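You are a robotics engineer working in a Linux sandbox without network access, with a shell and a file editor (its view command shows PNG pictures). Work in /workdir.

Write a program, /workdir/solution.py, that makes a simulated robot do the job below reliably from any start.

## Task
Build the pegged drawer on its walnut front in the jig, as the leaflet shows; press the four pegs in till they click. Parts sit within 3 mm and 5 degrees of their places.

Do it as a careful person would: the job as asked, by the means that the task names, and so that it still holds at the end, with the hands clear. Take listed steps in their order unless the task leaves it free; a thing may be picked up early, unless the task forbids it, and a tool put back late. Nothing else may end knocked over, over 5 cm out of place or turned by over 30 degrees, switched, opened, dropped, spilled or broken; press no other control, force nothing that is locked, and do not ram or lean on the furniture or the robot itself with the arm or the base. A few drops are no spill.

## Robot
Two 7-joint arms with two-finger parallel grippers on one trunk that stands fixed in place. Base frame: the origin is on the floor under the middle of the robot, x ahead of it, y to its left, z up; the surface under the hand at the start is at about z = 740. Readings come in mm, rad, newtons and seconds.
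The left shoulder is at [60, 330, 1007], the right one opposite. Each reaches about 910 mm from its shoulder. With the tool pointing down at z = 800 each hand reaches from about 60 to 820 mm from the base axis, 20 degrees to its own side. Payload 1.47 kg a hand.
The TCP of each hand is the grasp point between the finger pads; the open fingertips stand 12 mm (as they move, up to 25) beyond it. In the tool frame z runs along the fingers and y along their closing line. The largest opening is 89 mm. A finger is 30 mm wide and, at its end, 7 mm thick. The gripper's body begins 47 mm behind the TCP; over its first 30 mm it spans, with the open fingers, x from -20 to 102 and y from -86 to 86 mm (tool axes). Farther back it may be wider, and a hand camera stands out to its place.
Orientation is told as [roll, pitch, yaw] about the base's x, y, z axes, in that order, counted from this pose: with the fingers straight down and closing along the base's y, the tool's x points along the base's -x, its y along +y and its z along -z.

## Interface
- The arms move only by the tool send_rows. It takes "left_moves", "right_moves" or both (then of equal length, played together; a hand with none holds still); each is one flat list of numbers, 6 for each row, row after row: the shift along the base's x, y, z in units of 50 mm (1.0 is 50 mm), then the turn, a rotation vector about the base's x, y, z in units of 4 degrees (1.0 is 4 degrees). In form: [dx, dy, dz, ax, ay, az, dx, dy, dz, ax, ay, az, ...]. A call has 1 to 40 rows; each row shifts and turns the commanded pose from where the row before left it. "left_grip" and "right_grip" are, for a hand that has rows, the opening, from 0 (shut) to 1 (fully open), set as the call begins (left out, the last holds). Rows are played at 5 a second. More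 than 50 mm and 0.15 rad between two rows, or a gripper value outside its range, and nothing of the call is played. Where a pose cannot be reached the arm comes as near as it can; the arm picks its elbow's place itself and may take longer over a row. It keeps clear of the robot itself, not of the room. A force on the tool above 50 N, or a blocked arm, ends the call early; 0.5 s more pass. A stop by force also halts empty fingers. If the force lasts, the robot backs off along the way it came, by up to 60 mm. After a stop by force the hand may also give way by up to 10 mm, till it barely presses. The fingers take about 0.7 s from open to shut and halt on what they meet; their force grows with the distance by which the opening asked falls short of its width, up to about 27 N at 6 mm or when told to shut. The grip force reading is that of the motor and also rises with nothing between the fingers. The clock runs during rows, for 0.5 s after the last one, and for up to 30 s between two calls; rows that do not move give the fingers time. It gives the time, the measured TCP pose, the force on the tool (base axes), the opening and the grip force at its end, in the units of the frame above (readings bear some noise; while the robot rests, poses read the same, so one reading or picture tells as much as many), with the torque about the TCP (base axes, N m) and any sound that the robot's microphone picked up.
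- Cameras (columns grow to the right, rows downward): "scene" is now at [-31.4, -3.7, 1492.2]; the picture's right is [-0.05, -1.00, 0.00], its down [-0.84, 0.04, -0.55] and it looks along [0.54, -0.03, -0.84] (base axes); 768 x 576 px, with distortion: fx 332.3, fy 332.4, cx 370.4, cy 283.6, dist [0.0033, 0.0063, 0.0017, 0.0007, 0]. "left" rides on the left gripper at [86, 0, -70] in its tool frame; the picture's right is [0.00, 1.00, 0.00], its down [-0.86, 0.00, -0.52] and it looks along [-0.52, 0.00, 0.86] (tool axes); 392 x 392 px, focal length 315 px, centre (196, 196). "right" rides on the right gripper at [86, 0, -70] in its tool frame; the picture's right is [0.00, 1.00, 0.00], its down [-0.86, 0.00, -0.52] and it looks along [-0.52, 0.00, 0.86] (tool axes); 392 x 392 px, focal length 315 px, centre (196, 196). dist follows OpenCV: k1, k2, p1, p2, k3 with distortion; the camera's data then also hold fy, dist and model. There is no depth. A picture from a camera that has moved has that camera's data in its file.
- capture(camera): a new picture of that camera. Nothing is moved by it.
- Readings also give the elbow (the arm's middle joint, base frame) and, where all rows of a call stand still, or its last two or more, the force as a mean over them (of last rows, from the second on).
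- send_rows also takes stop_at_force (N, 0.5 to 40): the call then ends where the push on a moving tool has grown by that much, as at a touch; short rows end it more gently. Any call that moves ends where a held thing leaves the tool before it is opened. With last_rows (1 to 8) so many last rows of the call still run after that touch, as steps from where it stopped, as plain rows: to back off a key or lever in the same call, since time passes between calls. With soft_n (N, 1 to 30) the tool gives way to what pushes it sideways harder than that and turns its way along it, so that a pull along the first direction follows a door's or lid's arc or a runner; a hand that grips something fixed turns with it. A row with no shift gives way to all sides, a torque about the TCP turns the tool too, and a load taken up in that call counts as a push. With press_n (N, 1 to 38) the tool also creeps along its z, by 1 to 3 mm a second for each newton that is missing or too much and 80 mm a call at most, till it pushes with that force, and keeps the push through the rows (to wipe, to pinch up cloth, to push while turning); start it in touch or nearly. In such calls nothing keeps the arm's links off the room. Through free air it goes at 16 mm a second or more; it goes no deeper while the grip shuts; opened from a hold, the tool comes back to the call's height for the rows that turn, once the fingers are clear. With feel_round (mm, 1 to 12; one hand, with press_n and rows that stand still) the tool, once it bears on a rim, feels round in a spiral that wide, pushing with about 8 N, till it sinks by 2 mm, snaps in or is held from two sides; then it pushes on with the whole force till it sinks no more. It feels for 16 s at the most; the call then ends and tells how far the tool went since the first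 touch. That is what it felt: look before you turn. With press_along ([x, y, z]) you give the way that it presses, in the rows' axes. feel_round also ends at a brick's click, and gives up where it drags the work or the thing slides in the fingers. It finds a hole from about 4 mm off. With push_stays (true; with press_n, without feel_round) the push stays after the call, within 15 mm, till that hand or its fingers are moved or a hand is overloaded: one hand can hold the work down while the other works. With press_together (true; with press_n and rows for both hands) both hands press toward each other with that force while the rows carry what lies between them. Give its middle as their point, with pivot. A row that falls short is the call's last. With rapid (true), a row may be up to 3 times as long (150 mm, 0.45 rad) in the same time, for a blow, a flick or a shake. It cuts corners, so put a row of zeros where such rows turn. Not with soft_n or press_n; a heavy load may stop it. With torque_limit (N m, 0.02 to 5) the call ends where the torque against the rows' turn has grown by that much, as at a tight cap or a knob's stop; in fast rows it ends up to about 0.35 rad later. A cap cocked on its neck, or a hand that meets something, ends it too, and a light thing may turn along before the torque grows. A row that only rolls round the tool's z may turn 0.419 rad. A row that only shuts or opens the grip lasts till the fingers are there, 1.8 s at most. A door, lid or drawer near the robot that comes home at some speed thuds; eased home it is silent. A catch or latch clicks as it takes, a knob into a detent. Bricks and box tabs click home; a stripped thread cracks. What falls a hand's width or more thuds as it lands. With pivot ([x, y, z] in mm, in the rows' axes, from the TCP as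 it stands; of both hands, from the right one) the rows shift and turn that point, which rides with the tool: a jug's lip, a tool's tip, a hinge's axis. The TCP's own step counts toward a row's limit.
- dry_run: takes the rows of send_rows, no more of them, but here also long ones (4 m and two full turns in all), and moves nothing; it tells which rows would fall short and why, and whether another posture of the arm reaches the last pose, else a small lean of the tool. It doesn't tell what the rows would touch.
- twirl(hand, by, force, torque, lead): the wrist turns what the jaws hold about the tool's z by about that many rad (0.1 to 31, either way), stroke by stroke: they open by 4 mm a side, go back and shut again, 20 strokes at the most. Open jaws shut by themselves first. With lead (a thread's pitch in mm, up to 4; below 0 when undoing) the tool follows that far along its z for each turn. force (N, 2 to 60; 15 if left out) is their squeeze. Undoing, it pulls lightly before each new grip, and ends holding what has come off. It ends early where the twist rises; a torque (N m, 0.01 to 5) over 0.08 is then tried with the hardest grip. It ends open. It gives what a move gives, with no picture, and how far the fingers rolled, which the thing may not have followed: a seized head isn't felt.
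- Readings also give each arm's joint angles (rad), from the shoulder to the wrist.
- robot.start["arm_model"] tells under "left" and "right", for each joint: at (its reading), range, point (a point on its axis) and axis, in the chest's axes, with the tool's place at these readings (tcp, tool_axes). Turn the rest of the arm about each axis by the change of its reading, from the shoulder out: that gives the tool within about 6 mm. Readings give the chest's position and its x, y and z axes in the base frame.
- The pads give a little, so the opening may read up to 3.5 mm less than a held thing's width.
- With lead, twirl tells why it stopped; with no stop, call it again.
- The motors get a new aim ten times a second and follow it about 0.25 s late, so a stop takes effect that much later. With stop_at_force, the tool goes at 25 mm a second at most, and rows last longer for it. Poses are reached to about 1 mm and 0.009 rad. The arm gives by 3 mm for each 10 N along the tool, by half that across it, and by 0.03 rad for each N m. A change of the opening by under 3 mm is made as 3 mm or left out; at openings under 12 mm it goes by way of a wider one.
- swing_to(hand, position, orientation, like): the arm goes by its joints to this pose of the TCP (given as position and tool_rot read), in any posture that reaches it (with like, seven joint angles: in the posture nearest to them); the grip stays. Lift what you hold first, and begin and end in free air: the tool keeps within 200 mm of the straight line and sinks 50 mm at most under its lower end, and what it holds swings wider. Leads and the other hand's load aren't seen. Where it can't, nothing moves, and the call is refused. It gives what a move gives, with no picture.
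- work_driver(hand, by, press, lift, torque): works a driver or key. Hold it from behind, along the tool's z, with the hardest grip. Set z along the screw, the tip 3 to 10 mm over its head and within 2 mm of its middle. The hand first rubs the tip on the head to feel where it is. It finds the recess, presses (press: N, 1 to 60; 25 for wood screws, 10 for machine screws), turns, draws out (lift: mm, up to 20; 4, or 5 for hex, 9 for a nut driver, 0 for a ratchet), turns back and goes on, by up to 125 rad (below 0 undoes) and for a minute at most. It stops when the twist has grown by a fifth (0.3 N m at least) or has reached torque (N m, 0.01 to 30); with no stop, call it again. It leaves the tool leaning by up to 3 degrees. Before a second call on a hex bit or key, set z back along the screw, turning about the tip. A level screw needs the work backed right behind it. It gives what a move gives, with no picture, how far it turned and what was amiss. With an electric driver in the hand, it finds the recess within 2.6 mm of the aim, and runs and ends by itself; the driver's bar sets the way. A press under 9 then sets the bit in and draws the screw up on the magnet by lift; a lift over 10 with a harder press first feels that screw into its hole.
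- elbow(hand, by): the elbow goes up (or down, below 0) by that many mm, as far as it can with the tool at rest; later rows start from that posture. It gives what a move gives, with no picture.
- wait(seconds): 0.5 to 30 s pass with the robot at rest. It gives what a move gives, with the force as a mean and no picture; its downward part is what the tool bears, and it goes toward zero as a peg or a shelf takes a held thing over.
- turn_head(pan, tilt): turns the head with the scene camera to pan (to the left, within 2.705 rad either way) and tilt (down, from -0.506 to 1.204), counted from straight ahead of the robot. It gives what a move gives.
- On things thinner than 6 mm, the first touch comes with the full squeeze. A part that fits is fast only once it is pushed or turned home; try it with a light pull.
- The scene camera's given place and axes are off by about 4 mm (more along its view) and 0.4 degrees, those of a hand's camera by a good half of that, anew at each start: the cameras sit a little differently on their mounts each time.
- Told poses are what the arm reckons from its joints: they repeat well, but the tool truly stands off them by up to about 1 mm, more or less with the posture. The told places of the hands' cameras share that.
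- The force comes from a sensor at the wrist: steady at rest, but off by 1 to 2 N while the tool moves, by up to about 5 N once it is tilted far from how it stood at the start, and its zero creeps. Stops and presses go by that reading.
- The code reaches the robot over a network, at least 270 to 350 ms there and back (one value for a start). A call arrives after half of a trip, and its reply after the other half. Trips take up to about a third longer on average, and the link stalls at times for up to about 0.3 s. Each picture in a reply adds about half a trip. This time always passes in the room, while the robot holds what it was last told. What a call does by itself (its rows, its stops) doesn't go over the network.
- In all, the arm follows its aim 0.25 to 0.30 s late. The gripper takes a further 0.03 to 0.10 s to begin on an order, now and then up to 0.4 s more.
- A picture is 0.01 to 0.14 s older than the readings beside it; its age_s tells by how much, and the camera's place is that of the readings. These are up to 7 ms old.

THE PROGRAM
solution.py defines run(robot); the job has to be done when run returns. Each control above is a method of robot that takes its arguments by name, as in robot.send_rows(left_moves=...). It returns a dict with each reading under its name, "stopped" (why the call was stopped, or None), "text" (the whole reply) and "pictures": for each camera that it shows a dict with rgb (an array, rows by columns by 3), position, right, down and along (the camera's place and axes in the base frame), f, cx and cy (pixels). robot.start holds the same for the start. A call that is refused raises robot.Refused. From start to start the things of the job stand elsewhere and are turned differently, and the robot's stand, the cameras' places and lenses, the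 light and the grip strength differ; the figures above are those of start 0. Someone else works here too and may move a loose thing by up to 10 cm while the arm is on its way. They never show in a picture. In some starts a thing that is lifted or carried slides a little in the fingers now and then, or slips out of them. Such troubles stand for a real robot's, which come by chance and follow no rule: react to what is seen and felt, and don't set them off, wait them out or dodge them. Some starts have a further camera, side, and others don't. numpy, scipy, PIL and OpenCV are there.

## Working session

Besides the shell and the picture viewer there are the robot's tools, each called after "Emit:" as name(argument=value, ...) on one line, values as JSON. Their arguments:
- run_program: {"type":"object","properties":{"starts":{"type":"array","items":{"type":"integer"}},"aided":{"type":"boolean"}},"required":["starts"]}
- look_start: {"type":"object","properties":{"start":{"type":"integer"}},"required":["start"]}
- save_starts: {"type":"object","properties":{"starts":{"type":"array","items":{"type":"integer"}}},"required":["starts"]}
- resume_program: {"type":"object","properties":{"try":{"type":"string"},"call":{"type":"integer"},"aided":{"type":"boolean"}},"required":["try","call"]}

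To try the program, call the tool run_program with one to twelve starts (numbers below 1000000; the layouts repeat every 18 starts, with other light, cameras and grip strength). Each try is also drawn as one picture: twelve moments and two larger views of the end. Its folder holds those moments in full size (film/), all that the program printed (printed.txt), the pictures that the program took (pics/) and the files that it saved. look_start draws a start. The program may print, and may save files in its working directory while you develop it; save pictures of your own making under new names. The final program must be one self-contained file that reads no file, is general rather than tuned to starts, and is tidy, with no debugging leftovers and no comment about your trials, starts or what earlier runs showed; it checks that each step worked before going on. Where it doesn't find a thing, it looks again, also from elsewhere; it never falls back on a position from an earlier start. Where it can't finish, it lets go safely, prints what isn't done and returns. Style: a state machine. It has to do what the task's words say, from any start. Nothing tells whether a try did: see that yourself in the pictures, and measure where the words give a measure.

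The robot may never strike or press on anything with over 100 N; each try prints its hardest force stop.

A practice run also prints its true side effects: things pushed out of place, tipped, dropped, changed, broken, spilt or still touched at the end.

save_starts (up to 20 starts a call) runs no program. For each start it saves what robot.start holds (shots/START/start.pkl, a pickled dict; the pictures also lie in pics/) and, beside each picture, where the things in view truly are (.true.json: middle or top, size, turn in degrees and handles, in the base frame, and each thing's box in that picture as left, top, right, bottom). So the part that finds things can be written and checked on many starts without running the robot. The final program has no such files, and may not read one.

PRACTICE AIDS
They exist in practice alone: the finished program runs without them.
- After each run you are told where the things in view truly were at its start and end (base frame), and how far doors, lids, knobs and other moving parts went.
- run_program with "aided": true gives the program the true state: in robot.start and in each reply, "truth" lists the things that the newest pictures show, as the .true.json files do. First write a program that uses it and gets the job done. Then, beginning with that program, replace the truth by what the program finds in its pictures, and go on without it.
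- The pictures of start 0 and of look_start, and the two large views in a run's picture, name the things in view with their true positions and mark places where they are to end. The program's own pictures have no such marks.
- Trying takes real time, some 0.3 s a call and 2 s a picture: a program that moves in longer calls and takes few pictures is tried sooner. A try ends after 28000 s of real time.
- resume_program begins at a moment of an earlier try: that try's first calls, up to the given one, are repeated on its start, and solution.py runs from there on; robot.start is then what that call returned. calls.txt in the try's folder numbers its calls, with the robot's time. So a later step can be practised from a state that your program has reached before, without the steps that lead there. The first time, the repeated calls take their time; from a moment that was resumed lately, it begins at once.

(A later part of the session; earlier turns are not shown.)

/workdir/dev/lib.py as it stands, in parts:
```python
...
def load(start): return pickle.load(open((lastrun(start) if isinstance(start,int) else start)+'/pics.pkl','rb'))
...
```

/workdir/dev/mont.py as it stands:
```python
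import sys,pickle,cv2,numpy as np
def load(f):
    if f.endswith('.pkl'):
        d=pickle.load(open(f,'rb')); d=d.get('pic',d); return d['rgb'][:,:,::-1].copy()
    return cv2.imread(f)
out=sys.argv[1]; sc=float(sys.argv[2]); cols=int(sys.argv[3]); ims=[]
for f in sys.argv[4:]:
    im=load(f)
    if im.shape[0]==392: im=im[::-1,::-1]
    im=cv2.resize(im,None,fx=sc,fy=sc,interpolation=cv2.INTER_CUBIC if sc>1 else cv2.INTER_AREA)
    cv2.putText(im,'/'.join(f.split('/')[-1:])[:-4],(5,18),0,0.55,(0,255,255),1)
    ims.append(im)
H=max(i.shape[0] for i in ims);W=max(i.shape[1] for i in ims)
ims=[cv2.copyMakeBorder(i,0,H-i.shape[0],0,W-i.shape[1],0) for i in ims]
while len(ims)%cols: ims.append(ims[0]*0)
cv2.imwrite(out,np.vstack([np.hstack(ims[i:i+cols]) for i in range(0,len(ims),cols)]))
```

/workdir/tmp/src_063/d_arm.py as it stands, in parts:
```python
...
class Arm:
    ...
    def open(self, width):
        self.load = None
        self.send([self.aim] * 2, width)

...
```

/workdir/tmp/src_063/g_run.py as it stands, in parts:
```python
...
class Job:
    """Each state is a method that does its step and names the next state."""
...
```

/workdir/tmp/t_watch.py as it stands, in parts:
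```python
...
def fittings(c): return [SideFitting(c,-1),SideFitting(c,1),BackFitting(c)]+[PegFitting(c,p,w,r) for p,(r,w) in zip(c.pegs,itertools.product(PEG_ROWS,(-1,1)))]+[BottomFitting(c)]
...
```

Emit:
run_program(starts=[191,196,197,198,199,200,201,202,203,204,205,206])

```text
start 191: the program ran to its end; ended at 1083 s after 500 calls; force stops 0; side effects: none; picture: runs/063_start191/film.png
truly, at the start (base frame, mm): left maple side middle [465.0, 315.0, 832.0], turned -90.0 degrees; right maple side middle [465.0, 245.0, 831.0], turned -90.0 degrees; housed maple back middle [334.0, -284.0, 748.0], turned 27.0 degrees; sliding plywood bottom middle [478.0, -310.0, 835.0], turned -90.0 degrees; button peg middle [330.0, 334.0, 763.0], turned -90.0 degrees; button peg middle [330.0, 298.0, 763.0], turned -90.0 degrees; button peg middle [330.0, 262.0, 763.0], turned -90.0 degrees; button peg middle [326.0, 195.0, 745.0], turned 92.0 degrees; grooved drawer front middle [430.0, 0.0, 761.0], turned -90.0 degrees; leaflet middle [690.0, 44.0, 873.0], turned -100.0 degrees
truly, at the end (base frame, mm): left maple side middle [434.0, 108.0, 847.0], turned -90.0 degrees; right maple side middle [435.0, -107.0, 846.0], turned -90.0 degrees; housed maple back middle [427.0, 0.0, 925.0], turned -90.0 degrees; sliding plywood bottom middle [459.0, 1.0, 852.0], turned -90.0 degrees; button peg middle [415.0, 108.0, 923.0], turned -89.0 degrees; button peg middle [443.0, -107.0, 923.0], turned -90.0 degrees; button peg middle [415.0, -107.0, 923.0], turned -89.0 degrees; button peg middle [443.0, 108.0, 923.0], turned 70.0 degrees
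shift: the peg is not where it was
The drawer is built.

start 196: the program ran to its end; ended at 907 s after 430 calls; force stops 0; side effects: none; picture: runs/063_start196/film.png
truly, at the start (base frame, mm): left maple side middle [515.0, 265.0, 832.0], turned -90.0 degrees; right maple side middle [515.0, 195.0, 831.0], turned -90.0 degrees; housed maple back middle [612.0, -164.0, 748.0], turned -87.0 degrees; sliding plywood bottom middle [528.0, -360.0, 835.0], turned -90.0 degrees; button peg middle [380.0, 284.0, 763.0], turned -90.0 degrees; button peg middle [380.0, 248.0, 763.0], turned -90.0 degrees; button peg middle [380.0, 212.0, 763.0], turned -90.0 degrees; button peg middle [380.0, 176.0, 763.0], turned -90.0 degrees; grooved drawer front middle [480.0, -50.0, 761.0], turned -90.0 degrees; leaflet middle [812.0, 116.0, 873.0], turned -102.0 degrees
truly, at the end (base frame, mm): left maple side middle [485.0, 58.0, 847.0], turned -90.0 degrees; right maple side middle [485.0, -158.0, 846.0], turned -90.0 degrees; housed maple back middle [477.0, -50.0, 925.0], turned -90.0 degrees; sliding plywood bottom middle [509.0, -50.0, 852.0], turned -90.0 degrees; button peg middle [465.0, 58.0, 923.0], turned -90.0 degrees; button peg middle [493.0, 58.0, 923.0], turned -62.0 degrees; button peg middle [493.0, -158.0, 923.0], turned 0.0 degrees; button peg middle [465.0, -158.0, 923.0], turned -113.0 degrees
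The drawer is built.

start 197: the program ran to its end; ended at 1858 s after 664 calls; force stops 0; side effects: none; picture: runs/063_start197/film.png
truly, at the start (base frame, mm): left maple side middle [465.0, 315.0, 832.0], turned -90.0 degrees; right maple side middle [465.0, 245.0, 831.0], turned -90.0 degrees; housed maple back middle [342.0, -348.0, 748.0], turned -116.0 degrees; sliding plywood bottom middle [478.0, -310.0, 835.0], turned -90.0 degrees; button peg middle [257.0, 340.0, 745.0], turned -29.0 degrees; button peg middle [330.0, 298.0, 763.0], turned -90.0 degrees; button peg middle [330.0, 262.0, 763.0], turned -90.0 degrees; button peg middle [330.0, 226.0, 763.0], turned -90.0 degrees; leaflet middle [646.0, 262.0, 873.0], turned -84.0 degrees; grooved drawer front middle [430.0, 0.0, 761.0], turned -90.0 degrees
truly, at the end (base frame, mm): left maple side middle [434.0, 107.0, 846.0], turned -90.0 degrees; right maple side middle [435.0, -108.0, 846.0], turned -90.0 degrees; housed maple back middle [427.0, 0.0, 924.0], turned -90.0 degrees; sliding plywood bottom middle [478.0, -310.0, 835.0], turned -90.0 degrees; button peg middle [257.0, 340.0, 745.0], turned -29.0 degrees; button peg middle [486.0, 317.0, 763.0], turned -84.0 degrees; button peg middle [415.0, 107.0, 923.0], turned -90.0 degrees; button peg middle [415.0, -108.0, 924.0], turned -92.0 degrees
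press: the peg does not click home
shift: neither hand can get at the peg as it lies
shift: neither hand can get at the peg as it lies
shift: neither hand can get at the peg as it lies
shift: neither hand can get at the peg as it lies
shift: neither hand can get at the peg as it lies
shift: neither hand can get at the peg as it lies
shift: neither hand can get at the peg as it lies
shift: neither hand can get at the peg as it lies
shift: neither hand can get at the peg as it lies
shift: neither hand can get at the peg as it lies
shift: neither hand can get at the peg as it lies
shift: neither hand can get at the peg as it lies
shift: neither hand can get at the peg as it lies
shift: neither hand can get at the peg as it lies
shift: neither hand can get at the peg as it lies
Not done: peg, peg, bottom.

start 198: the program ran to its end; ended at 912 s after 435 calls; force stops 0; side effects: none; picture: runs/063_start198/film.png
truly, at the start (base frame, mm): left maple side middle [515.0, 265.0, 832.0], turned -90.0 degrees; right maple side middle [515.0, 195.0, 831.0], turned -90.0 degrees; housed maple back middle [328.0, -257.0, 748.0], turned -65.0 degrees; sliding plywood bottom middle [528.0, -360.0, 835.0], turned -90.0 degrees; button peg middle [381.0, 370.0, 745.0], turned 164.0 degrees; button peg middle [380.0, 248.0, 763.0], turned -90.0 degrees; button peg middle [380.0, 212.0, 763.0], turned -90.0 degrees; button peg middle [380.0, 176.0, 763.0], turned -90.0 degrees; grooved drawer front middle [480.0, -50.0, 761.0], turned -90.0 degrees; leaflet middle [756.0, 98.0, 873.0], turned -76.0 degrees
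truly, at the end (base frame, mm): left maple side middle [485.0, 58.0, 847.0], turned -90.0 degrees; right maple side middle [485.0, -158.0, 846.0], turned -90.0 degrees; housed maple back middle [477.0, -50.0, 925.0], turned -90.0 degrees; sliding plywood bottom middle [509.0, -50.0, 852.0], turned -90.0 degrees; button peg middle [493.0, 58.0, 923.0], turned 107.0 degrees; button peg middle [465.0, 58.0, 923.0], turned -90.0 degrees; button peg middle [493.0, -158.0, 923.0], turned -1.0 degrees; button peg middle [465.0, -158.0, 923.0], turned -90.0 degrees
The drawer is built.

start 199: the program ran to its end; ended at 1008 s after 454 calls; force stops 0; side effects: none; picture: runs/063_start199/film.png
truly, at the start (base frame, mm): left maple side middle [615.0, 215.0, 832.0], turned -90.0 degrees; right maple side middle [615.0, 145.0, 831.0], turned -90.0 degrees; housed maple back middle [559.0, -501.0, 748.0], turned -94.0 degrees; sliding plywood bottom middle [628.0, -410.0, 835.0], turned -90.0 degrees; button peg middle [480.0, 234.0, 763.0], turned -90.0 degrees; button peg middle [480.0, 198.0, 763.0], turned -90.0 degrees; button peg middle [480.0, 162.0, 763.0], turned -90.0 degrees; button peg middle [480.0, 126.0, 763.0], turned -90.0 degrees; grooved drawer front middle [580.0, -100.0, 761.0], turned -90.0 degrees; leaflet middle [799.0, 179.0, 873.0], turned -80.0 degrees
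truly, at the end (base frame, mm): left maple side middle [584.0, 8.0, 847.0], turned -90.0 degrees; right maple side middle [585.0, -207.0, 846.0], turned -90.0 degrees; housed maple back middle [577.0, -100.0, 925.0], turned -90.0 degrees; sliding plywood bottom middle [609.0, -99.0, 852.0], turned -90.0 degrees; button peg middle [565.0, 8.0, 923.0], turned -90.0 degrees; button peg middle [593.0, 8.0, 923.0], turned -90.0 degrees; button peg middle [593.0, -207.0, 923.0], turned -90.0 degrees; button peg middle [565.0, -207.0, 923.0], turned -89.0 degrees
seat: the right side does not go into its housing
The drawer is built.

start 200: the program ran to its end; ended at 1057 s after 490 calls; force stops 0; side effects: none; picture: runs/063_start200/film.png
truly, at the start (base frame, mm): left maple side middle [615.0, 265.0, 832.0], turned -90.0 degrees; right maple side middle [615.0, 195.0, 831.0], turned -90.0 degrees; housed maple back middle [508.0, -489.0, 748.0], turned -114.0 degrees; sliding plywood bottom middle [628.0, -360.0, 835.0], turned -90.0 degrees; button peg middle [532.0, 347.0, 745.0], turned 59.0 degrees; button peg middle [480.0, 248.0, 763.0], turned -90.0 degrees; button peg middle [480.0, 212.0, 763.0], turned -90.0 degrees; button peg middle [480.0, 176.0, 763.0], turned -90.0 degrees; grooved drawer front middle [580.0, -50.0, 761.0], turned -90.0 degrees
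truly, at the end (base frame, mm): left maple side middle [585.0, 57.0, 847.0], turned -90.0 degrees; right maple side middle [584.0, -158.0, 846.0], turned -90.0 degrees; housed maple back middle [577.0, -50.0, 924.0], turned -90.0 degrees; sliding plywood bottom middle [609.0, -51.0, 852.0], turned -90.0 degrees; button peg middle [594.0, 57.0, 923.0], turned 85.0 degrees; button peg middle [566.0, 57.0, 923.0], turned -91.0 degrees; button peg middle [592.0, -158.0, 923.0], turned -30.0 degrees; button peg middle [564.0, -158.0, 923.0], turned -60.0 degrees
The drawer is built.

start 201: the program ran to its end; ended at 956 s after 433 calls; force stops 0; side effects: none; picture: runs/063_start201/film.png
truly, at the start (base frame, mm): left maple side middle [465.0, 315.0, 832.0], turned -90.0 degrees; right maple side middle [465.0, 245.0, 831.0], turned -90.0 degrees; housed maple back middle [330.0, -425.0, 748.0], turned -5.0 degrees; sliding plywood bottom middle [478.0, -310.0, 835.0], turned -90.0 degrees; button peg middle [330.0, 334.0, 763.0], turned -90.0 degrees; button peg middle [330.0, 298.0, 763.0], turned -90.0 degrees; button peg middle [330.0, 262.0, 763.0], turned -90.0 degrees; button peg middle [330.0, 226.0, 763.0], turned -90.0 degrees; grooved drawer front middle [430.0, 0.0, 761.0], turned -90.0 degrees; leaflet middle [712.0, 189.0, 873.0], turned -87.0 degrees
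truly, at the end (base frame, mm): left maple side middle [436.0, 107.0, 846.0], turned -90.0 degrees; right maple side middle [435.0, -108.0, 846.0], turned -90.0 degrees; housed maple back middle [427.0, 0.0, 924.0], turned -90.0 degrees; sliding plywood bottom middle [459.0, 0.0, 852.0], turned -90.0 degrees; button peg middle [416.0, 107.0, 923.0], turned -109.0 degrees; button peg middle [444.0, 107.0, 923.0], turned -118.0 degrees; button peg middle [443.0, -108.0, 923.0], turned -91.0 degrees; button peg middle [415.0, -108.0, 923.0], turned -90.0 degrees
The drawer is built.

start 202: the program ran to its end; ended at 908 s after 438 calls; force stops 0; side effects: none; picture: runs/063_start202/film.png
truly, at the start (base frame, mm): left maple side middle [565.0, 415.0, 832.0], turned -90.0 degrees; right maple side middle [565.0, 345.0, 831.0], turned -90.0 degrees; housed maple back middle [729.0, -96.0, 748.0], turned 61.0 degrees; sliding plywood bottom middle [578.0, -210.0, 835.0], turned -90.0 degrees; button peg middle [430.0, 434.0, 763.0], turned -90.0 degrees; button peg middle [430.0, 398.0, 763.0], turned -90.0 degrees; button peg middle [430.0, 362.0, 763.0], turned -90.0 degrees; button peg middle [372.0, 299.0, 745.0], turned 134.0 degrees; grooved drawer front middle [530.0, 100.0, 761.0], turned -90.0 degrees; leaflet middle [793.0, 298.0, 873.0], turned -71.0 degrees
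truly, at the end (base frame, mm): left maple side middle [535.0, 207.0, 847.0], turned -90.0 degrees; right maple side middle [534.0, -8.0, 846.0], turned -90.0 degrees; housed maple back middle [527.0, 100.0, 924.0], turned -90.0 degrees; sliding plywood bottom middle [559.0, 100.0, 852.0], turned -90.0 degrees; button peg middle [516.0, 208.0, 923.0], turned -91.0 degrees; button peg middle [543.0, -8.0, 923.0], turned -91.0 degrees; button peg middle [515.0, -8.0, 923.0], turned -91.0 degrees; button peg middle [544.0, 207.0, 923.0], turned 75.0 degrees
The drawer is built.

start 203: the program ran to its end; ended at 927 s after 435 calls; force stops 0; side effects: none; picture: runs/063_start203/film.png
truly, at the start (base frame, mm): left maple side middle [515.0, 215.0, 832.0], turned -90.0 degrees; right maple side middle [515.0, 145.0, 831.0], turned -90.0 degrees; housed maple back middle [439.0, -514.0, 748.0], turned 81.0 degrees; sliding plywood bottom middle [528.0, -410.0, 835.0], turned -90.0 degrees; button peg middle [380.0, 234.0, 763.0], turned -90.0 degrees; button peg middle [380.0, 198.0, 763.0], turned -90.0 degrees; button peg middle [380.0, 162.0, 763.0], turned -90.0 degrees; button peg middle [380.0, 126.0, 763.0], turned -90.0 degrees; grooved drawer front middle [480.0, -100.0, 761.0], turned -90.0 degrees; leaflet middle [797.0, -51.0, 873.0], turned -98.0 degrees
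truly, at the end (base frame, mm): left maple side middle [484.0, 8.0, 847.0], turned -90.0 degrees; right maple side middle [484.0, -207.0, 846.0], turned -90.0 degrees; housed maple back middle [477.0, -99.0, 925.0], turned -90.0 degrees; sliding plywood bottom middle [509.0, -100.0, 852.0], turned -90.0 degrees; button peg middle [465.0, 8.0, 923.0], turned -89.0 degrees; button peg middle [493.0, 8.0, 923.0], turned -90.0 degrees; button peg middle [493.0, -207.0, 923.0], turned -90.0 degrees; button peg middle [465.0, -207.0, 923.0], turned -90.0 degrees
The drawer is built.

start 204: the program ran to its end; ended at 1020 s after 469 calls; force stops 0; side effects: none; picture: runs/063_start204/film.png
truly, at the start (base frame, mm): left maple side middle [465.0, 365.0, 832.0], turned -90.0 degrees; right maple side middle [465.0, 295.0, 831.0], turned -90.0 degrees; housed maple back middle [299.0, -75.0, 748.0], turned 103.0 degrees; sliding plywood bottom middle [478.0, -260.0, 835.0], turned -90.0 degrees; button peg middle [343.0, 425.0, 745.0], turned -139.0 degrees; button peg middle [330.0, 348.0, 763.0], turned -90.0 degrees; button peg middle [330.0, 312.0, 763.0], turned -90.0 degrees; button peg middle [330.0, 276.0, 763.0], turned -90.0 degrees; grooved drawer front middle [430.0, 50.0, 761.0], turned -90.0 degrees; leaflet middle [622.0, 156.0, 873.0], turned -88.0 degrees
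truly, at the end (base frame, mm): left maple side middle [435.0, 157.0, 846.0], turned -90.0 degrees; right maple side middle [434.0, -58.0, 846.0], turned -90.0 degrees; housed maple back middle [427.0, 50.0, 924.0], turned -90.0 degrees; sliding plywood bottom middle [459.0, 49.0, 852.0], turned -90.0 degrees; button peg middle [443.0, 157.0, 923.0], turned -100.0 degrees; button peg middle [415.0, 157.0, 924.0], turned -63.0 degrees; button peg middle [443.0, -58.0, 923.0], turned -63.0 degrees; button peg middle [415.0, -58.0, 923.0], turned -91.0 degrees
The drawer is built.

start 205: the program ran to its end; ended at 973 s after 447 calls; force stops 0; side effects: none; picture: runs/063_start205/film.png
truly, at the start (base frame, mm): left maple side middle [465.0, 315.0, 832.0], turned -90.0 degrees; right maple side middle [465.0, 245.0, 831.0], turned -90.0 degrees; housed maple back middle [356.0, -374.0, 748.0], turned 97.0 degrees; sliding plywood bottom middle [478.0, -310.0, 835.0], turned -90.0 degrees; button peg middle [330.0, 334.0, 763.0], turned -90.0 degrees; button peg middle [330.0, 298.0, 763.0], turned -90.0 degrees; button peg middle [330.0, 262.0, 763.0], turned -90.0 degrees; button peg middle [258.0, 121.0, 745.0], turned -55.0 degrees; grooved drawer front middle [430.0, 0.0, 761.0], turned -90.0 degrees; leaflet middle [707.0, 80.0, 873.0], turned -92.0 degrees
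truly, at the end (base frame, mm): left maple side middle [435.0, 107.0, 846.0], turned -90.0 degrees; right maple side middle [435.0, -108.0, 846.0], turned -90.0 degrees; housed maple back middle [427.0, 0.0, 924.0], turned -90.0 degrees; sliding plywood bottom middle [459.0, 0.0, 852.0], turned -90.0 degrees; button peg middle [415.0, 107.0, 923.0], turned -89.0 degrees; button peg middle [443.0, -108.0, 924.0], turned -90.0 degrees; button peg middle [415.0, -108.0, 923.0], turned -91.0 degrees; button peg middle [443.0, 107.0, 923.0], turned 66.0 degrees
The drawer is built.

start 206: the program ran to its end; ended at 989 s after 471 calls; force stops 0; side effects: none; picture: runs/063_start206/film.png
truly, at the start (base frame, mm): left maple side middle [515.0, 315.0, 832.0], turned -90.0 degrees; right maple side middle [515.0, 245.0, 831.0], turned -90.0 degrees; housed maple back middle [317.0, -81.0, 748.0], turned -76.0 degrees; sliding plywood bottom middle [528.0, -310.0, 835.0], turned -90.0 degrees; button peg middle [380.0, 334.0, 763.0], turned -90.0 degrees; button peg middle [380.0, 298.0, 763.0], turned -90.0 degrees; button peg middle [380.0, 262.0, 763.0], turned -90.0 degrees; button peg middle [451.0, 196.0, 745.0], turned 77.0 degrees; grooved drawer front middle [480.0, 0.0, 761.0], turned -90.0 degrees; leaflet middle [716.0, 72.0, 873.0], turned -105.0 degrees
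truly, at the end (base frame, mm): left maple side middle [486.0, 107.0, 847.0], turned -90.0 degrees; right maple side middle [485.0, -108.0, 846.0], turned -90.0 degrees; housed maple back middle [478.0, 0.0, 924.0], turned -90.0 degrees; sliding plywood bottom middle [509.0, 0.0, 852.0], turned -90.0 degrees; button peg middle [466.0, 107.0, 923.0], turned -90.0 degrees; button peg middle [493.0, -108.0, 923.0], turned -90.0 degrees; button peg middle [465.0, -108.0, 923.0], turned -90.0 degrees; button peg middle [494.0, 107.0, 923.0], turned 161.0 degrees
The drawer is built.
```

```bash
cd /workdir; ls runs/063_start197/pics | grep png | tr '\n' ' ' | cut -c1-1500; echo; awk '{print $1, $2, $4}' runs/063_start197/calls.txt | sed -n 265,345p | tr '\n' ';'
```

```text
000_left.png 000_right.png 000_scene.png 008_scene.png 013_left.png 017_left.png 021_left.png 025_left.png 035_right.png 039_right.png 043_right.png 047_right.png 052_scene.png 057_left.png 062_right.png 068_scene.png 072_right.png 077_left.png 087_left.png 097_left.png 098_right.png 100_left.png 101_right.png 105_left.png 106_right.png 109_left.png 110_right.png 117_left.png 130_left.png 139_left.png 140_right.png 144_left.png 145_right.png 148_left.png 149_right.png 152_left.png 153_right.png 169_right.png 183_right.png 184_left.png 187_right.png 188_left.png 191_right.png 192_left.png 195_right.png 196_left.png 199_right.png 200_left.png 203_left.png 204_right.png 214_left.png 221_left.png 230_left.png 231_right.png 233_left.png 234_right.png 237_left.png 238_right.png 266_left.png 274_left.png 283_left.png 284_right.png 287_left.png 288_right.png 291_left.png 292_right.png 294_left.png 295_right.png 299_left.png 300_right.png 323_left.png 329_right.png 339_left.png 348_left.png 357_left.png 358_right.png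 360_left.png 361_right.png 364_left.png 365_right.png 393_left.png 397_scene.png 401_left.png 404_left.png 411_left.png 415_scene.png 419_left.png 422_left.png 429_left.png 433_scene.png 437_left.png 440_left.png 447_left.png 451_scene.png 455_left.png 458_left.png 465_left.png 469_scene.png 473_left.png 476_left.png 483_left.png 487_scene.png 491_left.png 494_left.png 500_left.png 505_scene.png 509_left.png 512_left.png 518_left.png 522_left.png 526_scene.png 530_left.pn

265 580.8 send_rows;266 582.7 send_rows;267 584.7 send_rows;268 586.7 send_rows;269 588.1 send_rows;270 589.6 send_rows;271 591.5 send_rows;272 592.0 dry_run;273 593.6 send_rows;274 596.7 send_rows;275 598.6 send_rows;276 600.5 send_rows;277 601.3 dry_run;278 602.8 send_rows;279 606.4 swing_to;280 609.8 swing_to;281 610.3 dry_run;282 611.6 send_rows;283 612.0 capture;284 613.6 dry_run;285 615.1 send_rows;286 621.4 swing_to;287 621.8 dry_run;288 623.5 send_rows;289 623.9 capture;290 625.6 dry_run;291 627.5 send_rows;292 631.3 swing_to;293 632.3 dry_run;294 633.6 send_rows;295 640.5 swing_to;296 640.9 dry_run;297 643.4 send_rows;298 643.8 capture;299 654.2 swing_to;300 654.6 dry_run;301 659.1 send_rows;302 659.6 dry_run;303 662.1 send_rows;304 666.4 swing_to;305 666.8 dry_run;306 669.7 send_rows;307 670.1 capture;308 671.5 send_rows;309 673.8 send_rows;310 676.0 send_rows;311 678.0 send_rows;312 680.0 send_rows;313 680.7 dry_run;314 688.1 send_rows;315 688.5 capture;316 689.0 capture;317 694.7 send_rows;318 695.1 capture;319 695.7 capture;320 697.8 send_rows;321 699.1 send_rows;322 699.6 capture;323 700.2 capture;324 701.8 send_rows;325 703.1 send_rows;326 705.0 send_rows;327 707.0 send_rows;328 708.6 send_rows;329 710.5 send_rows;330 711.7 send_rows;331 712.1 dry_run;332 713.7 send_rows;333 716.4 send_rows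;334 718.3 send_rows;335 720.2 send_rows;336 722.1 send_rows;337 724.1 send_rows;338 726.0 send_rows;339 727.9 send_rows;340 729.4 dry_run;341 736.5 send_rows;342 739.1 swing_to;343 742.3 swing_to;344 743.4 dry_run;345 744.8 send_rows;
```

View /workdir/runs/063_start197/film.png

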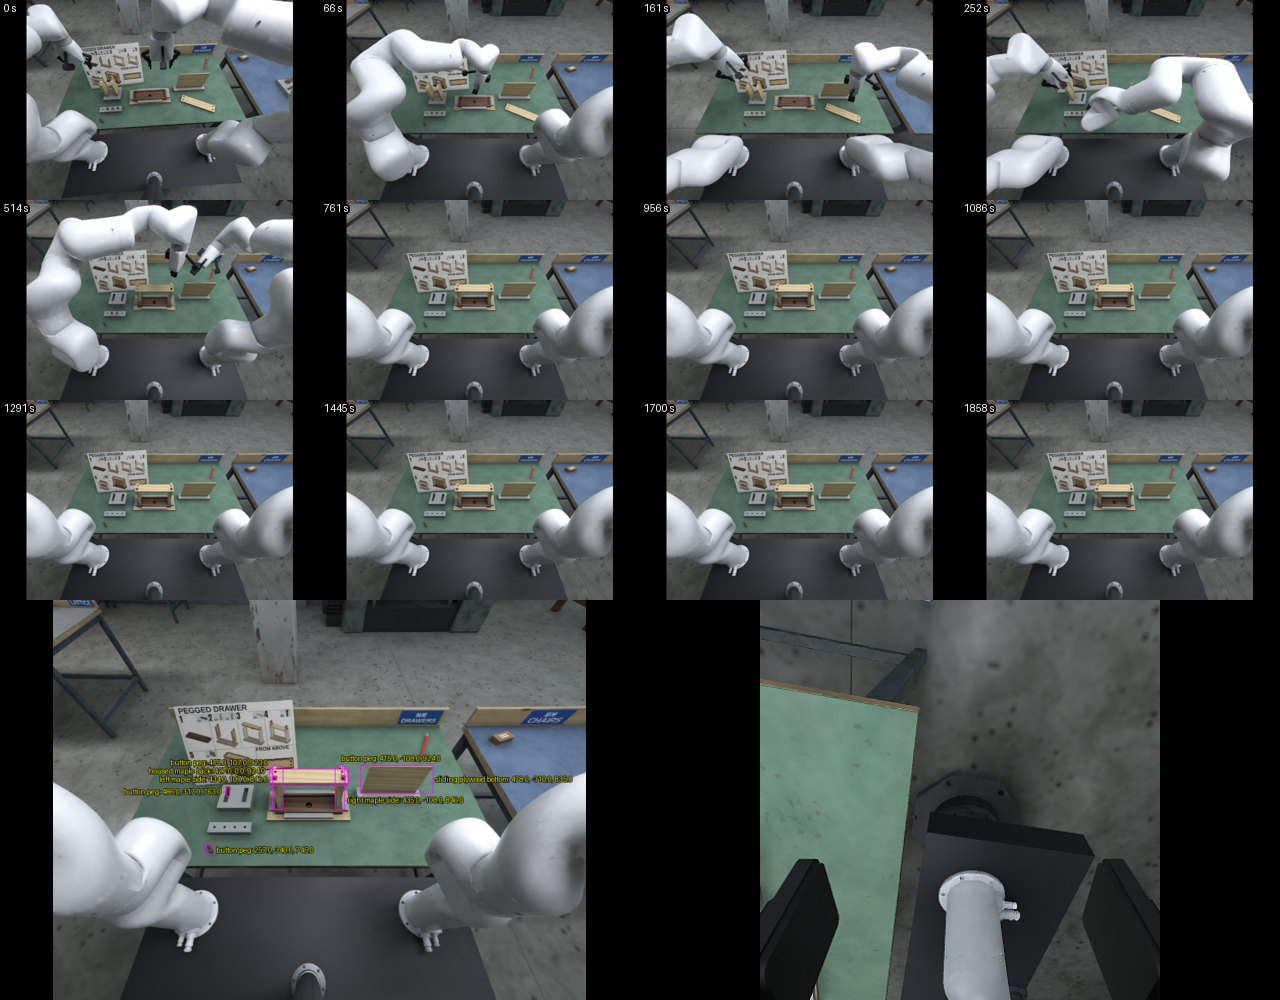

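```bash
cd /workdir && P=runs/063_start197/pics; python3 dev/mont.py tmp/m.png 1.0 4 $P/299_left.png $P/300_right.png $P/323_left.png $P/329_right.png $P/339_left.png $P/348_left.png $P/357_left.png $P/358_right.png $P/364_left.png $P/365_right.png $P/401_left.png $P/404_left.png; awk '{print $1, $2, $4}' runs/063_start197/calls.txt | sed -n 215,266p | tr '\n' ';'; echo;  awk '{print $1, $2, $4}' runs/063_start197/calls.txt | sed -n 345,375p | tr '\n' ';'
```

```text
215 495.3 send_rows;216 497.3 send_rows;217 499.3 send_rows;218 501.3 send_rows;219 503.2 send_rows;220 505.2 send_rows;221 507.1 send_rows;222 509.0 send_rows;223 511.1 send_rows;224 512.1 dry_run;225 513.6 send_rows;226 516.5 swing_to;227 516.9 dry_run;228 519.5 send_rows;229 519.8 capture;230 528.9 dry_run;231 530.5 send_rows;232 532.2 swing_to;233 532.7 dry_run;234 534.2 send_rows;235 534.7 dry_run;236 537.2 send_rows;237 537.6 capture;238 538.9 send_rows;239 541.2 send_rows;240 543.0 send_rows;241 545.1 send_rows;242 547.0 send_rows;243 547.6 dry_run;244 554.1 send_rows;245 554.5 capture;246 555.0 capture;247 558.9 send_rows;248 560.6 send_rows;249 561.1 capture;250 561.6 capture;251 563.8 send_rows;252 565.1 send_rows;253 565.6 capture;254 566.2 capture;255 568.0 send_rows;256 568.4 capture;257 569.0 capture;258 571.5 send_rows;259 572.9 send_rows;260 573.3 capture;261 573.9 capture;262 575.5 send_rows;263 577.0 send_rows;264 578.9 send_rows;265 580.8 send_rows;266 582.7 send_rows;
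345 744.8 send_rows;346 749.5 swing_to;347 749.9 dry_run;348 752.4 send_rows;349 752.8 capture;350 753.5 dry_run;351 756.0 send_rows;352 760.2 swing_to;353 760.6 capture;354 764.4 swing_to;355 765.0 dry_run;356 767.7 send_rows;357 768.1 capture;358 769.8 dry_run;359 774.7 send_rows;360 775.1 capture;361 805.7 dry_run;362 808.2 send_rows;363 814.5 swing_to;364 814.9 dry_run;365 817.4 send_rows;366 817.8 capture;367 818.5 dry_run;368 821.0 send_rows;369 825.1 swing_to;370 825.5 capture;371 829.3 swing_to;372 829.8 dry_run;373 832.6 send_rows;374 833.1 capture;375 835.0 dry_run;
```

View /workdir/tmp/m.png

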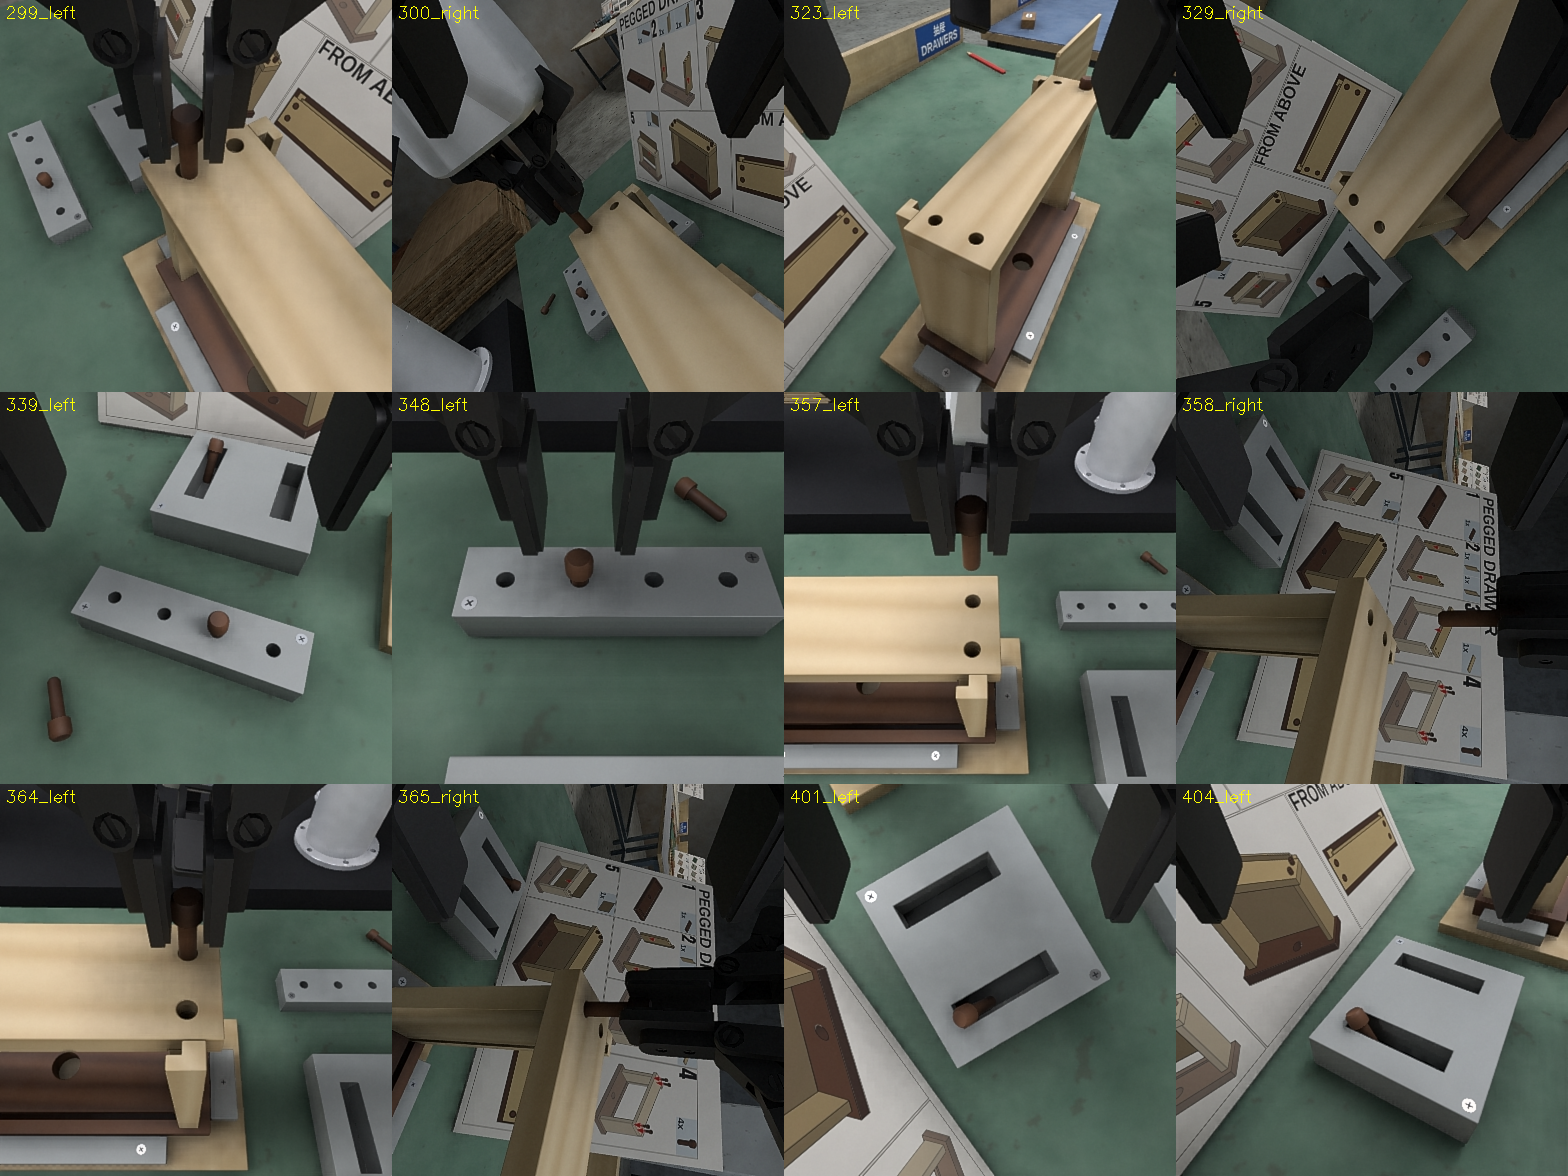

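```bash
cd /workdir && python3 - <<'E'
import json,cv2,numpy as np
P='runs/063_start197/pics/'
ims=[]
for pair in (('287_left','288_right'),('291_left','292_right'),('294_left','295_right'),('299_left','300_right')):
  for n in pair:
    j=json.load(open(P+n+'.json')); im=cv2.imread(P+n+'.png')
    d=np.array([415,107.5,945.])-j['position']; z=d@j['along']
    c=(j['cx']+j['f']*(d@j['right'])/z, j['cy']+j['f']*(d@j['down'])/z)
    cr=cv2.getRectSubPix(im,(110,110),c); cr=(255*(cr/255.)**0.6).astype(np.uint8)
    cr=cv2.resize(cr,None,fx=3.6,fy=3.6,interpolation=cv2.INTER_CUBIC)[::-1,::-1].copy()
    cv2.putText(cr,n,(5,18),0,0.55,(0,255,255),1); ims.append(cr); print(n,j['position'])
cv2.imwrite('tmp/m.png',np.vstack([np.hstack(ims[0::2]),np.hstack(ims[1::2])]))
E
```

```text
287_left [377.5, 39.9, 1067.7]
288_right [434.1, -116.6, 1057.6]
291_left [378.6, 41.3, 1062.6]
292_right [434.1, -116.6, 1057.6]
294_left [377.6, 41.5, 1066.6]
295_right [434.1, -116.6, 1057.6]
299_left [374.1, 35.2, 1057.6]
300_right [434.1, -116.6, 1057.6]
```

View /workdir/tmp/m.png

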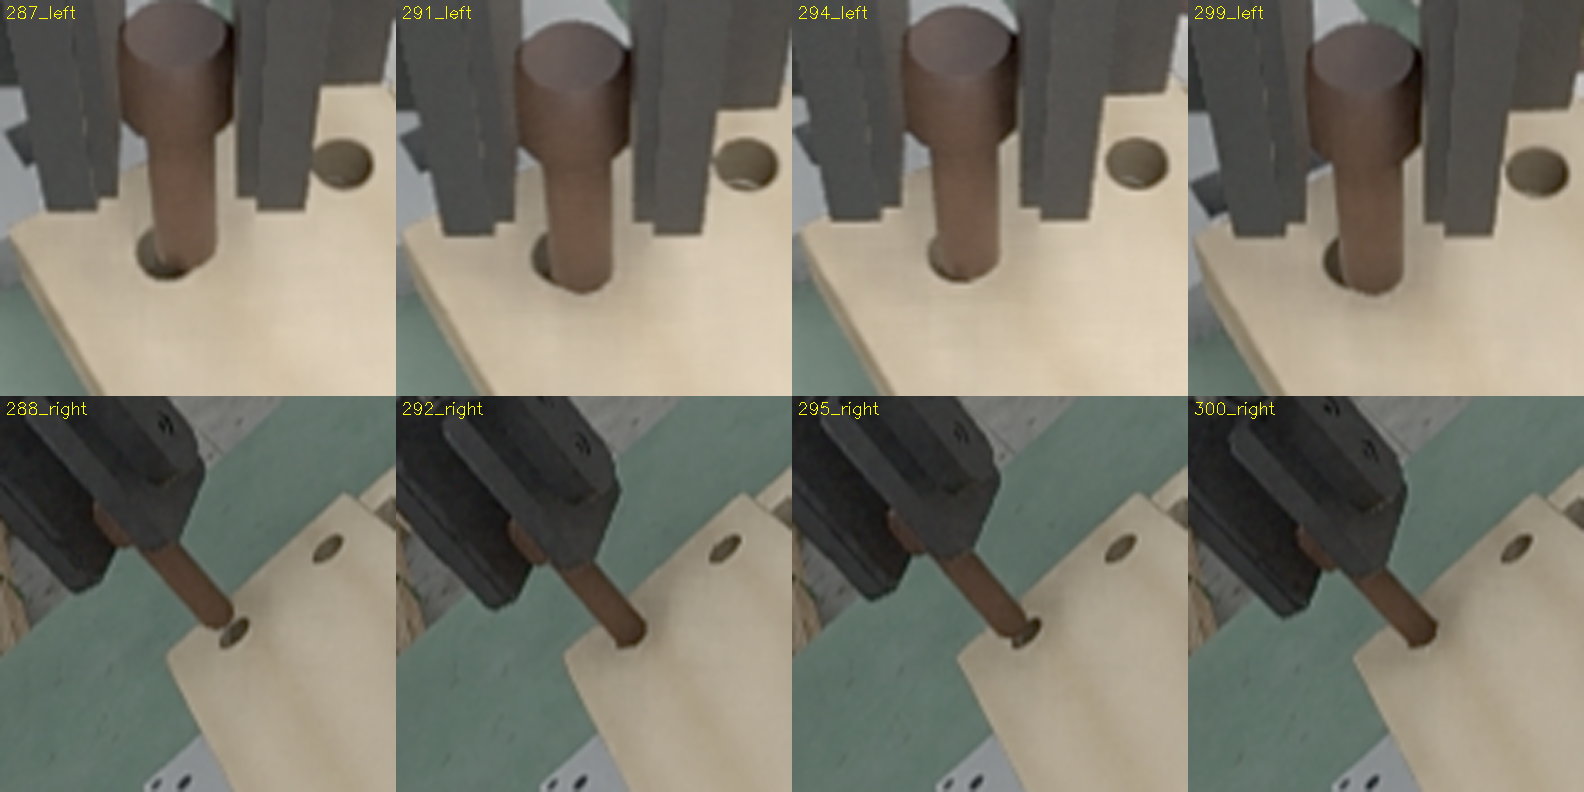

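```bash
cd /workdir && cat > dev/x_first.py <<'E'
_init = Job.__init__
def _job(self, robot):
    _init(self, robot)
    self.fittings = self.fittings[:5]
    self.PATIENCE = 0
Job.__init__ = _job
E
python3 dev/build.py dev/x_first.py; grep -n "note(" src/e_cell.py src/f_job.py | cut -c1-200
```

```text
2537 lines
src/e_cell.py:68:        note('picture', 'scene', picture, self)
src/e_cell.py:124:        note('fitted', self, views)
src/e_cell.py:125:        note('refit', body.name, body.pose, share, count)
src/e_cell.py:132:        note('credible', part.name, share, count, own, other)
src/e_cell.py:211:        note('lies', part.name, [round(fit[0]) for fit in fits])
src/e_cell.py:215:        note('fitted', self, views)
src/e_cell.py:216:        note('lies', part.pose)
src/e_cell.py:249:                    note('blob', part.name, point)
src/e_cell.py:279:                    note('spot', name, pose, score)
src/e_cell.py:304:            note('calibrated', arm.name, self.front.pose, mounts[-1], share)
src/e_cell.py:327:        note('head', self.head_mount)
src/e_cell.py:367:            note('fitted', self, views)
src/e_cell.py:368:            note('measure', part.name, part.pose, len(searches) + 10 * len(slides), 'in hand moved', (tool @ arm.grasp).inverse() @ part.pose)
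src/f_job.py:101:            note('plan', part.name, self.arm.name, least, self.grip.pose)
src/f_job.py:214:            note('no watcher')
src/f_job.py:252:        note('fitted', cell, views)
src/f_job.py:253:        note('in place', part.name, [round(fit[0]) for fit in fits], self.place().inverse() @ part.pose)
src/f_job.py:321:            note('enter', self.part.name, miss, arm.read('wrist_force'))
src/f_job.py:367:        note('pushed', self.part.name, snapped, left)
src/f_job.py:415:        note('side', self.place().inverse() @ self.part.pose)
src/f_job.py:470:            note('second end', miss, self.part.pose(key(first)) - self.shoulder(first), arm.read('wrist_force'))
src/f_job.py:481:            note('gap', gap, beyond)
src/f_job.py:558:            note('socket shallow', room)
src/f_job.py:566:            note('socket', peg.pose.p - socket, socket - self.rim().p, room)
src/f_job.py:634:            note('second corner', miss, self.part.pose(key(first)) - self.slot(first))
```

Emit:
run_program(starts=[197], aided=true)

```text
start 197: the program ran to its end; ended at 620 s after 276 calls; force stops 0; side effects: none; picture: runs/064_start197/film.png
truly, at the start (base frame, mm): left maple side middle [465.0, 315.0, 832.0], turned -90.0 degrees; right maple side middle [465.0, 245.0, 831.0], turned -90.0 degrees; housed maple back middle [342.0, -348.0, 748.0], turned -116.0 degrees; sliding plywood bottom middle [478.0, -310.0, 835.0], turned -90.0 degrees; button peg middle [257.0, 340.0, 745.0], turned -29.0 degrees; button peg middle [330.0, 298.0, 763.0], turned -90.0 degrees; button peg middle [330.0, 262.0, 763.0], turned -90.0 degrees; button peg middle [330.0, 226.0, 763.0], turned -90.0 degrees; leaflet middle [646.0, 262.0, 873.0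], turned -84.0 degrees; grooved drawer front middle [430.0, 0.0, 761.0], turned -90.0 degrees
truly, at the end (base frame, mm): left maple side middle [435.0, 107.0, 847.0], turned -90.0 degrees; right maple side middle [435.0, -108.0, 847.0], turned -90.0 degrees; housed maple back middle [427.0, 0.0, 925.0], turned -90.0 degrees; sliding plywood bottom middle [478.0, -310.0, 835.0], turned -90.0 degrees; button peg middle [257.0, 340.0, 745.0], turned -29.0 degrees; button peg middle [415.0, 108.0, 923.0], turned -90.0 degrees; button peg middle [330.0, 262.0, 763.0], turned -90.0 degrees; button peg middle [415.0, -108.0, 923.0], turned -89.0 degrees
The drawer is built.
cpu 115 s, 63 pictures, 159 moves
```

```bash
cd /workdir && cp tmp/solution_final_063.py solution.py; d=$(ls -d runs/*_start197 | tail -1); n=$(grep -n "^plan peg" $d/log.txt | tail -1 | cut -d: -f1); sed -n "$n,\$p" $d/log.txt | cut -c1-200 | sed 's/  */ /g; s/\[ /[/g; s/ q=\[[^]]*\]//' | head -90
```

```text
plan peg left 4.40 [0. 0. 50.96 180. -0. 0. ]
 send r t=536.4 p=[335.5 120.3 956.8] tilt=[-0.2 -71.8] yaw=99.8 F=[0.2, 0.3, -0.5] w=88.8 
 send l t=539.4 p=[328.9 279.7 1070. ] tilt=[0.1 0. ] yaw=20.1 F=[0.3, 0.2, -0.7] w=88.8 
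 swing l t=543.5 p=[329. 298.5 1069.8] tilt=[-0.1 -0. ] yaw=-180.0 F=[0.2, 0.2, -0.4] w=88.8 
 send l t=547.0 p=[328.8 298.3 825.1] tilt=[-0.1 0.1] yaw=179.9 F=[0.0, 0.0, -0.4] w=25.7 
 pic 56 left t=547
refit peg [330.33 299.02 744.03 -0.01 -0.27 -0.14] 0.60 52
credible peg 0.60 52 1.00 0.00
 send l t=548.8 p=[330. 299.4 825.2] tilt=[-0.1 -0.4] yaw=179.9 F=[-0.3, 0.2, -0.1] w=25.7 
 send l t=551.1 p=[330. 299.4 794.8] tilt=[-0.1 -0.4] yaw=179.9 F=[-0.2, 0.3, 0.1] w=25.7 
 send l t=553.2 p=[330.2 299.3 795.1] tilt=[-0.1 -0.4] yaw=179.9 F=[0.0, -0.2, 0.1] w=13.2 
 send l t=555.4 p=[329.8 299.3 810.2] tilt=[-0.1 -0.4] yaw=179.9 F=[-0.2, 0.1, -0.4] w=13.2 
 send l t=557.4 p=[329.9 299.3 835.3] tilt=[-0.1 -0.4] yaw=179.9 F=[0.1, 0.0, -0.3] w=13.2 
 send l t=566.1 p=[415. 108.1 1003.6] tilt=[-0.1 -0.4] yaw=179.9 F=[-0.3, 0.6, -0.4] w=13.2 
 pic 57 left t=566
 pic 58 right t=566
measure peg [417.65 107.59 952.81 -0.83 -3.4 -0.11] 42 in hand moved [2.4 -0.4 0.27 -0.71 -3. -0.02]
credible peg 0.77 140 0.90 0.01
 send l t=572.0 p=[416.4 107.4 987. ] tilt=[0.9 2.9] yaw=179.9 F=[0.0, 0.4, -0.2] w=13.2 
 pic 59 left t=572
 pic 60 right t=572
measure peg [415.49 107.67 936.78 0.07 0.61 -0.12] 1 in hand moved [-0.62 -0.14 0.64 -0.13 0.68 0.01]
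credible peg 0.79 137 0.91 0.01
 send l t=575.2 p=[416.2 107.3 985. ] tilt=[0.9 2.3] yaw=179.9 F=[-0.2, 0.6, -0.1] w=13.2 
 send l t=576.7 p=[416.6 107.4 978.8] tilt=[0.9 2.3] yaw=179.9 F=[0.2, 0.4, 0.1] w=13.2 
 pic 61 left t=577
 pic 62 right t=577
measure peg [416.24 107.86 927.47 0.09 0.48 -0.11] 1 in hand moved [-0. 0.19 -1.1 0.02 0.51 0.01]
credible peg 0.70 125 0.91 0.01
enter peg [0.91 0.17 -4.55] [0.2, 0.4, 0.1]
 send l t=579.2 p=[416.6 107.5 975.8] tilt=[0.9 2.3] yaw=179.9 F=[-0.3, 0.0, 0.2] w=13.2 
 send l t=580.8 p=[416.8 107.2 971.8] tilt=[0.9 2.3] yaw=179.9 F=[0.2, 0.2, 0.5] w=13.2 stopped in row 2 (left hand): the force on the tool changed by as much a
 send l t=582.7 p=[416.5 107.6 966.7] tilt=[0.7 2.1] yaw=179.9 F=[0.0, -0.1, 3.0] w=13.2 
press 7 [-0.09 0.19 -5.1 ] [-0.2 -0.3 2.5] [0.21 -0.1 0. ] -2.84 None
 send l t=584.7 p=[416.5 107.1 966.4] tilt=[0.8 2.2] yaw=-180.0 F=[0.2, 0.6, 3.2] w=13.2 
press 2 [-0.2 -0.2 -5.4] [0. 0.4 2.7] [0.14 -0.13 0. ] -3.14 None
socket [0.44 -0.14 -7.14] [0.47 -0.09 -9.82] 15.03
 send l t=586.3 p=[416.2 107.3 964.7] tilt=[0.8 2.2] yaw=-180.0 F=[0.0, 0.2, -0.4] w=25.7 
 send l t=588.0 p=[417.1 107.3 987.4] tilt=[0.8 2.2] yaw=-180.0 F=[-0.3, -0.1, -0.1] w=25.7 
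 send l t=589.5 p=[417.4 106.6 995. ] tilt=[0.8 2.1] yaw=-180.0 F=[0.1, 0.1, -0.4] w=25.7 
 send l t=591.6 p=[416. 106.8 993.6] tilt=[0.3 -0.1] yaw=180.0 F=[0.0, -0.1, -0.4] w=0.0 
 send l t=593.8 p=[416.7 106.8 977.6] tilt=[0.3 -0.1] yaw=180.0 F=[-0.6, 0.2, 0.1] w=0.0 stopped in row 7 (left hand): the force on the tool changed by as much
 send l t=595.7 p=[415.3 107.6 976.4] tilt=[-0.1 -0.5] yaw=179.9 F=[1.0, -0.4, 7.3] w=0.0 
press 8 [-1.23 0.6 -1.2 ] [1.6 -0.6 7.2] [0.09 -0.08 0. ] 12.38 None
 send l t=597.8 p=[416.3 107.4 975.3] tilt=[-0.2 -0.6] yaw=179.9 F=[-0.7, -0.6, 12.8] w=0.0 
press 13 [-0.2 0.37 -2.3 ] [-0.1 -0.8 12.7] [0.19 -0.08 0. ] 11.28 None
 send l t=599.7 p=[414.3 108.1 966.2] tilt=[-0.2 -0.7] yaw=179.9 F=[0.8, -0.8, 10.1] w=0.0 snap
press 18 [-2.15 1.05 -11.4 ] [1.4 -1. 10. ] [0.18 -0.05 0. ] 2.18 snap
 send l t=601.6 p=[415.6 107.3 965.9] tilt=[-0.2 -0.6] yaw=-180.0 F=[0.4, 0.0, 9.9] w=0.0 
press 10 [-0.88 0.25 -11.7 ] [1. -0.2 9.8] [0.18 -0.09 0. ] 1.88 None
 send l t=603.5 p=[415.2 107.7 966.1] tilt=[0.1 -0.1] yaw=180.0 F=[0.8, -0.2, 2.4] w=0.0 
press 2 [-1.5 0.8 -11.5] [1.4 -0.4 2.3] [0.08 -0.07 0. ] 2.08 None
 send l t=605.5 p=[415. 108.2 994.7] tilt=[0.1 -0. ] yaw=180.0 F=[-0.3, -0.2, -0.2] w=0.0 
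pushed peg True -0.92
 send l t=607.4 p=[414.9 108.2 1070. ] tilt=[0.1 -0. ] yaw=180.0 F=[-0.4, 0.4, -0.4] w=0.0 
 swing l t=610.5 p=[149.9 709.6 1107. ] tilt=[-0.2 0. ] yaw=-100.0 F=[-0.2, -0.1, -0.3] w=0.0 
 send r t=615.6 p=[335.5 120.5 1071.2] tilt=[0.1 -29.8] yaw=50.1 F=[-0.4, 0.4, -0.4] w=88.8 
 swing r t=619.8 p=[149.6 -710.8 1106.7] tilt=[0. -0.] yaw=99.7 F=[-0.4, 0.3, -0.3] w=88.8 
```

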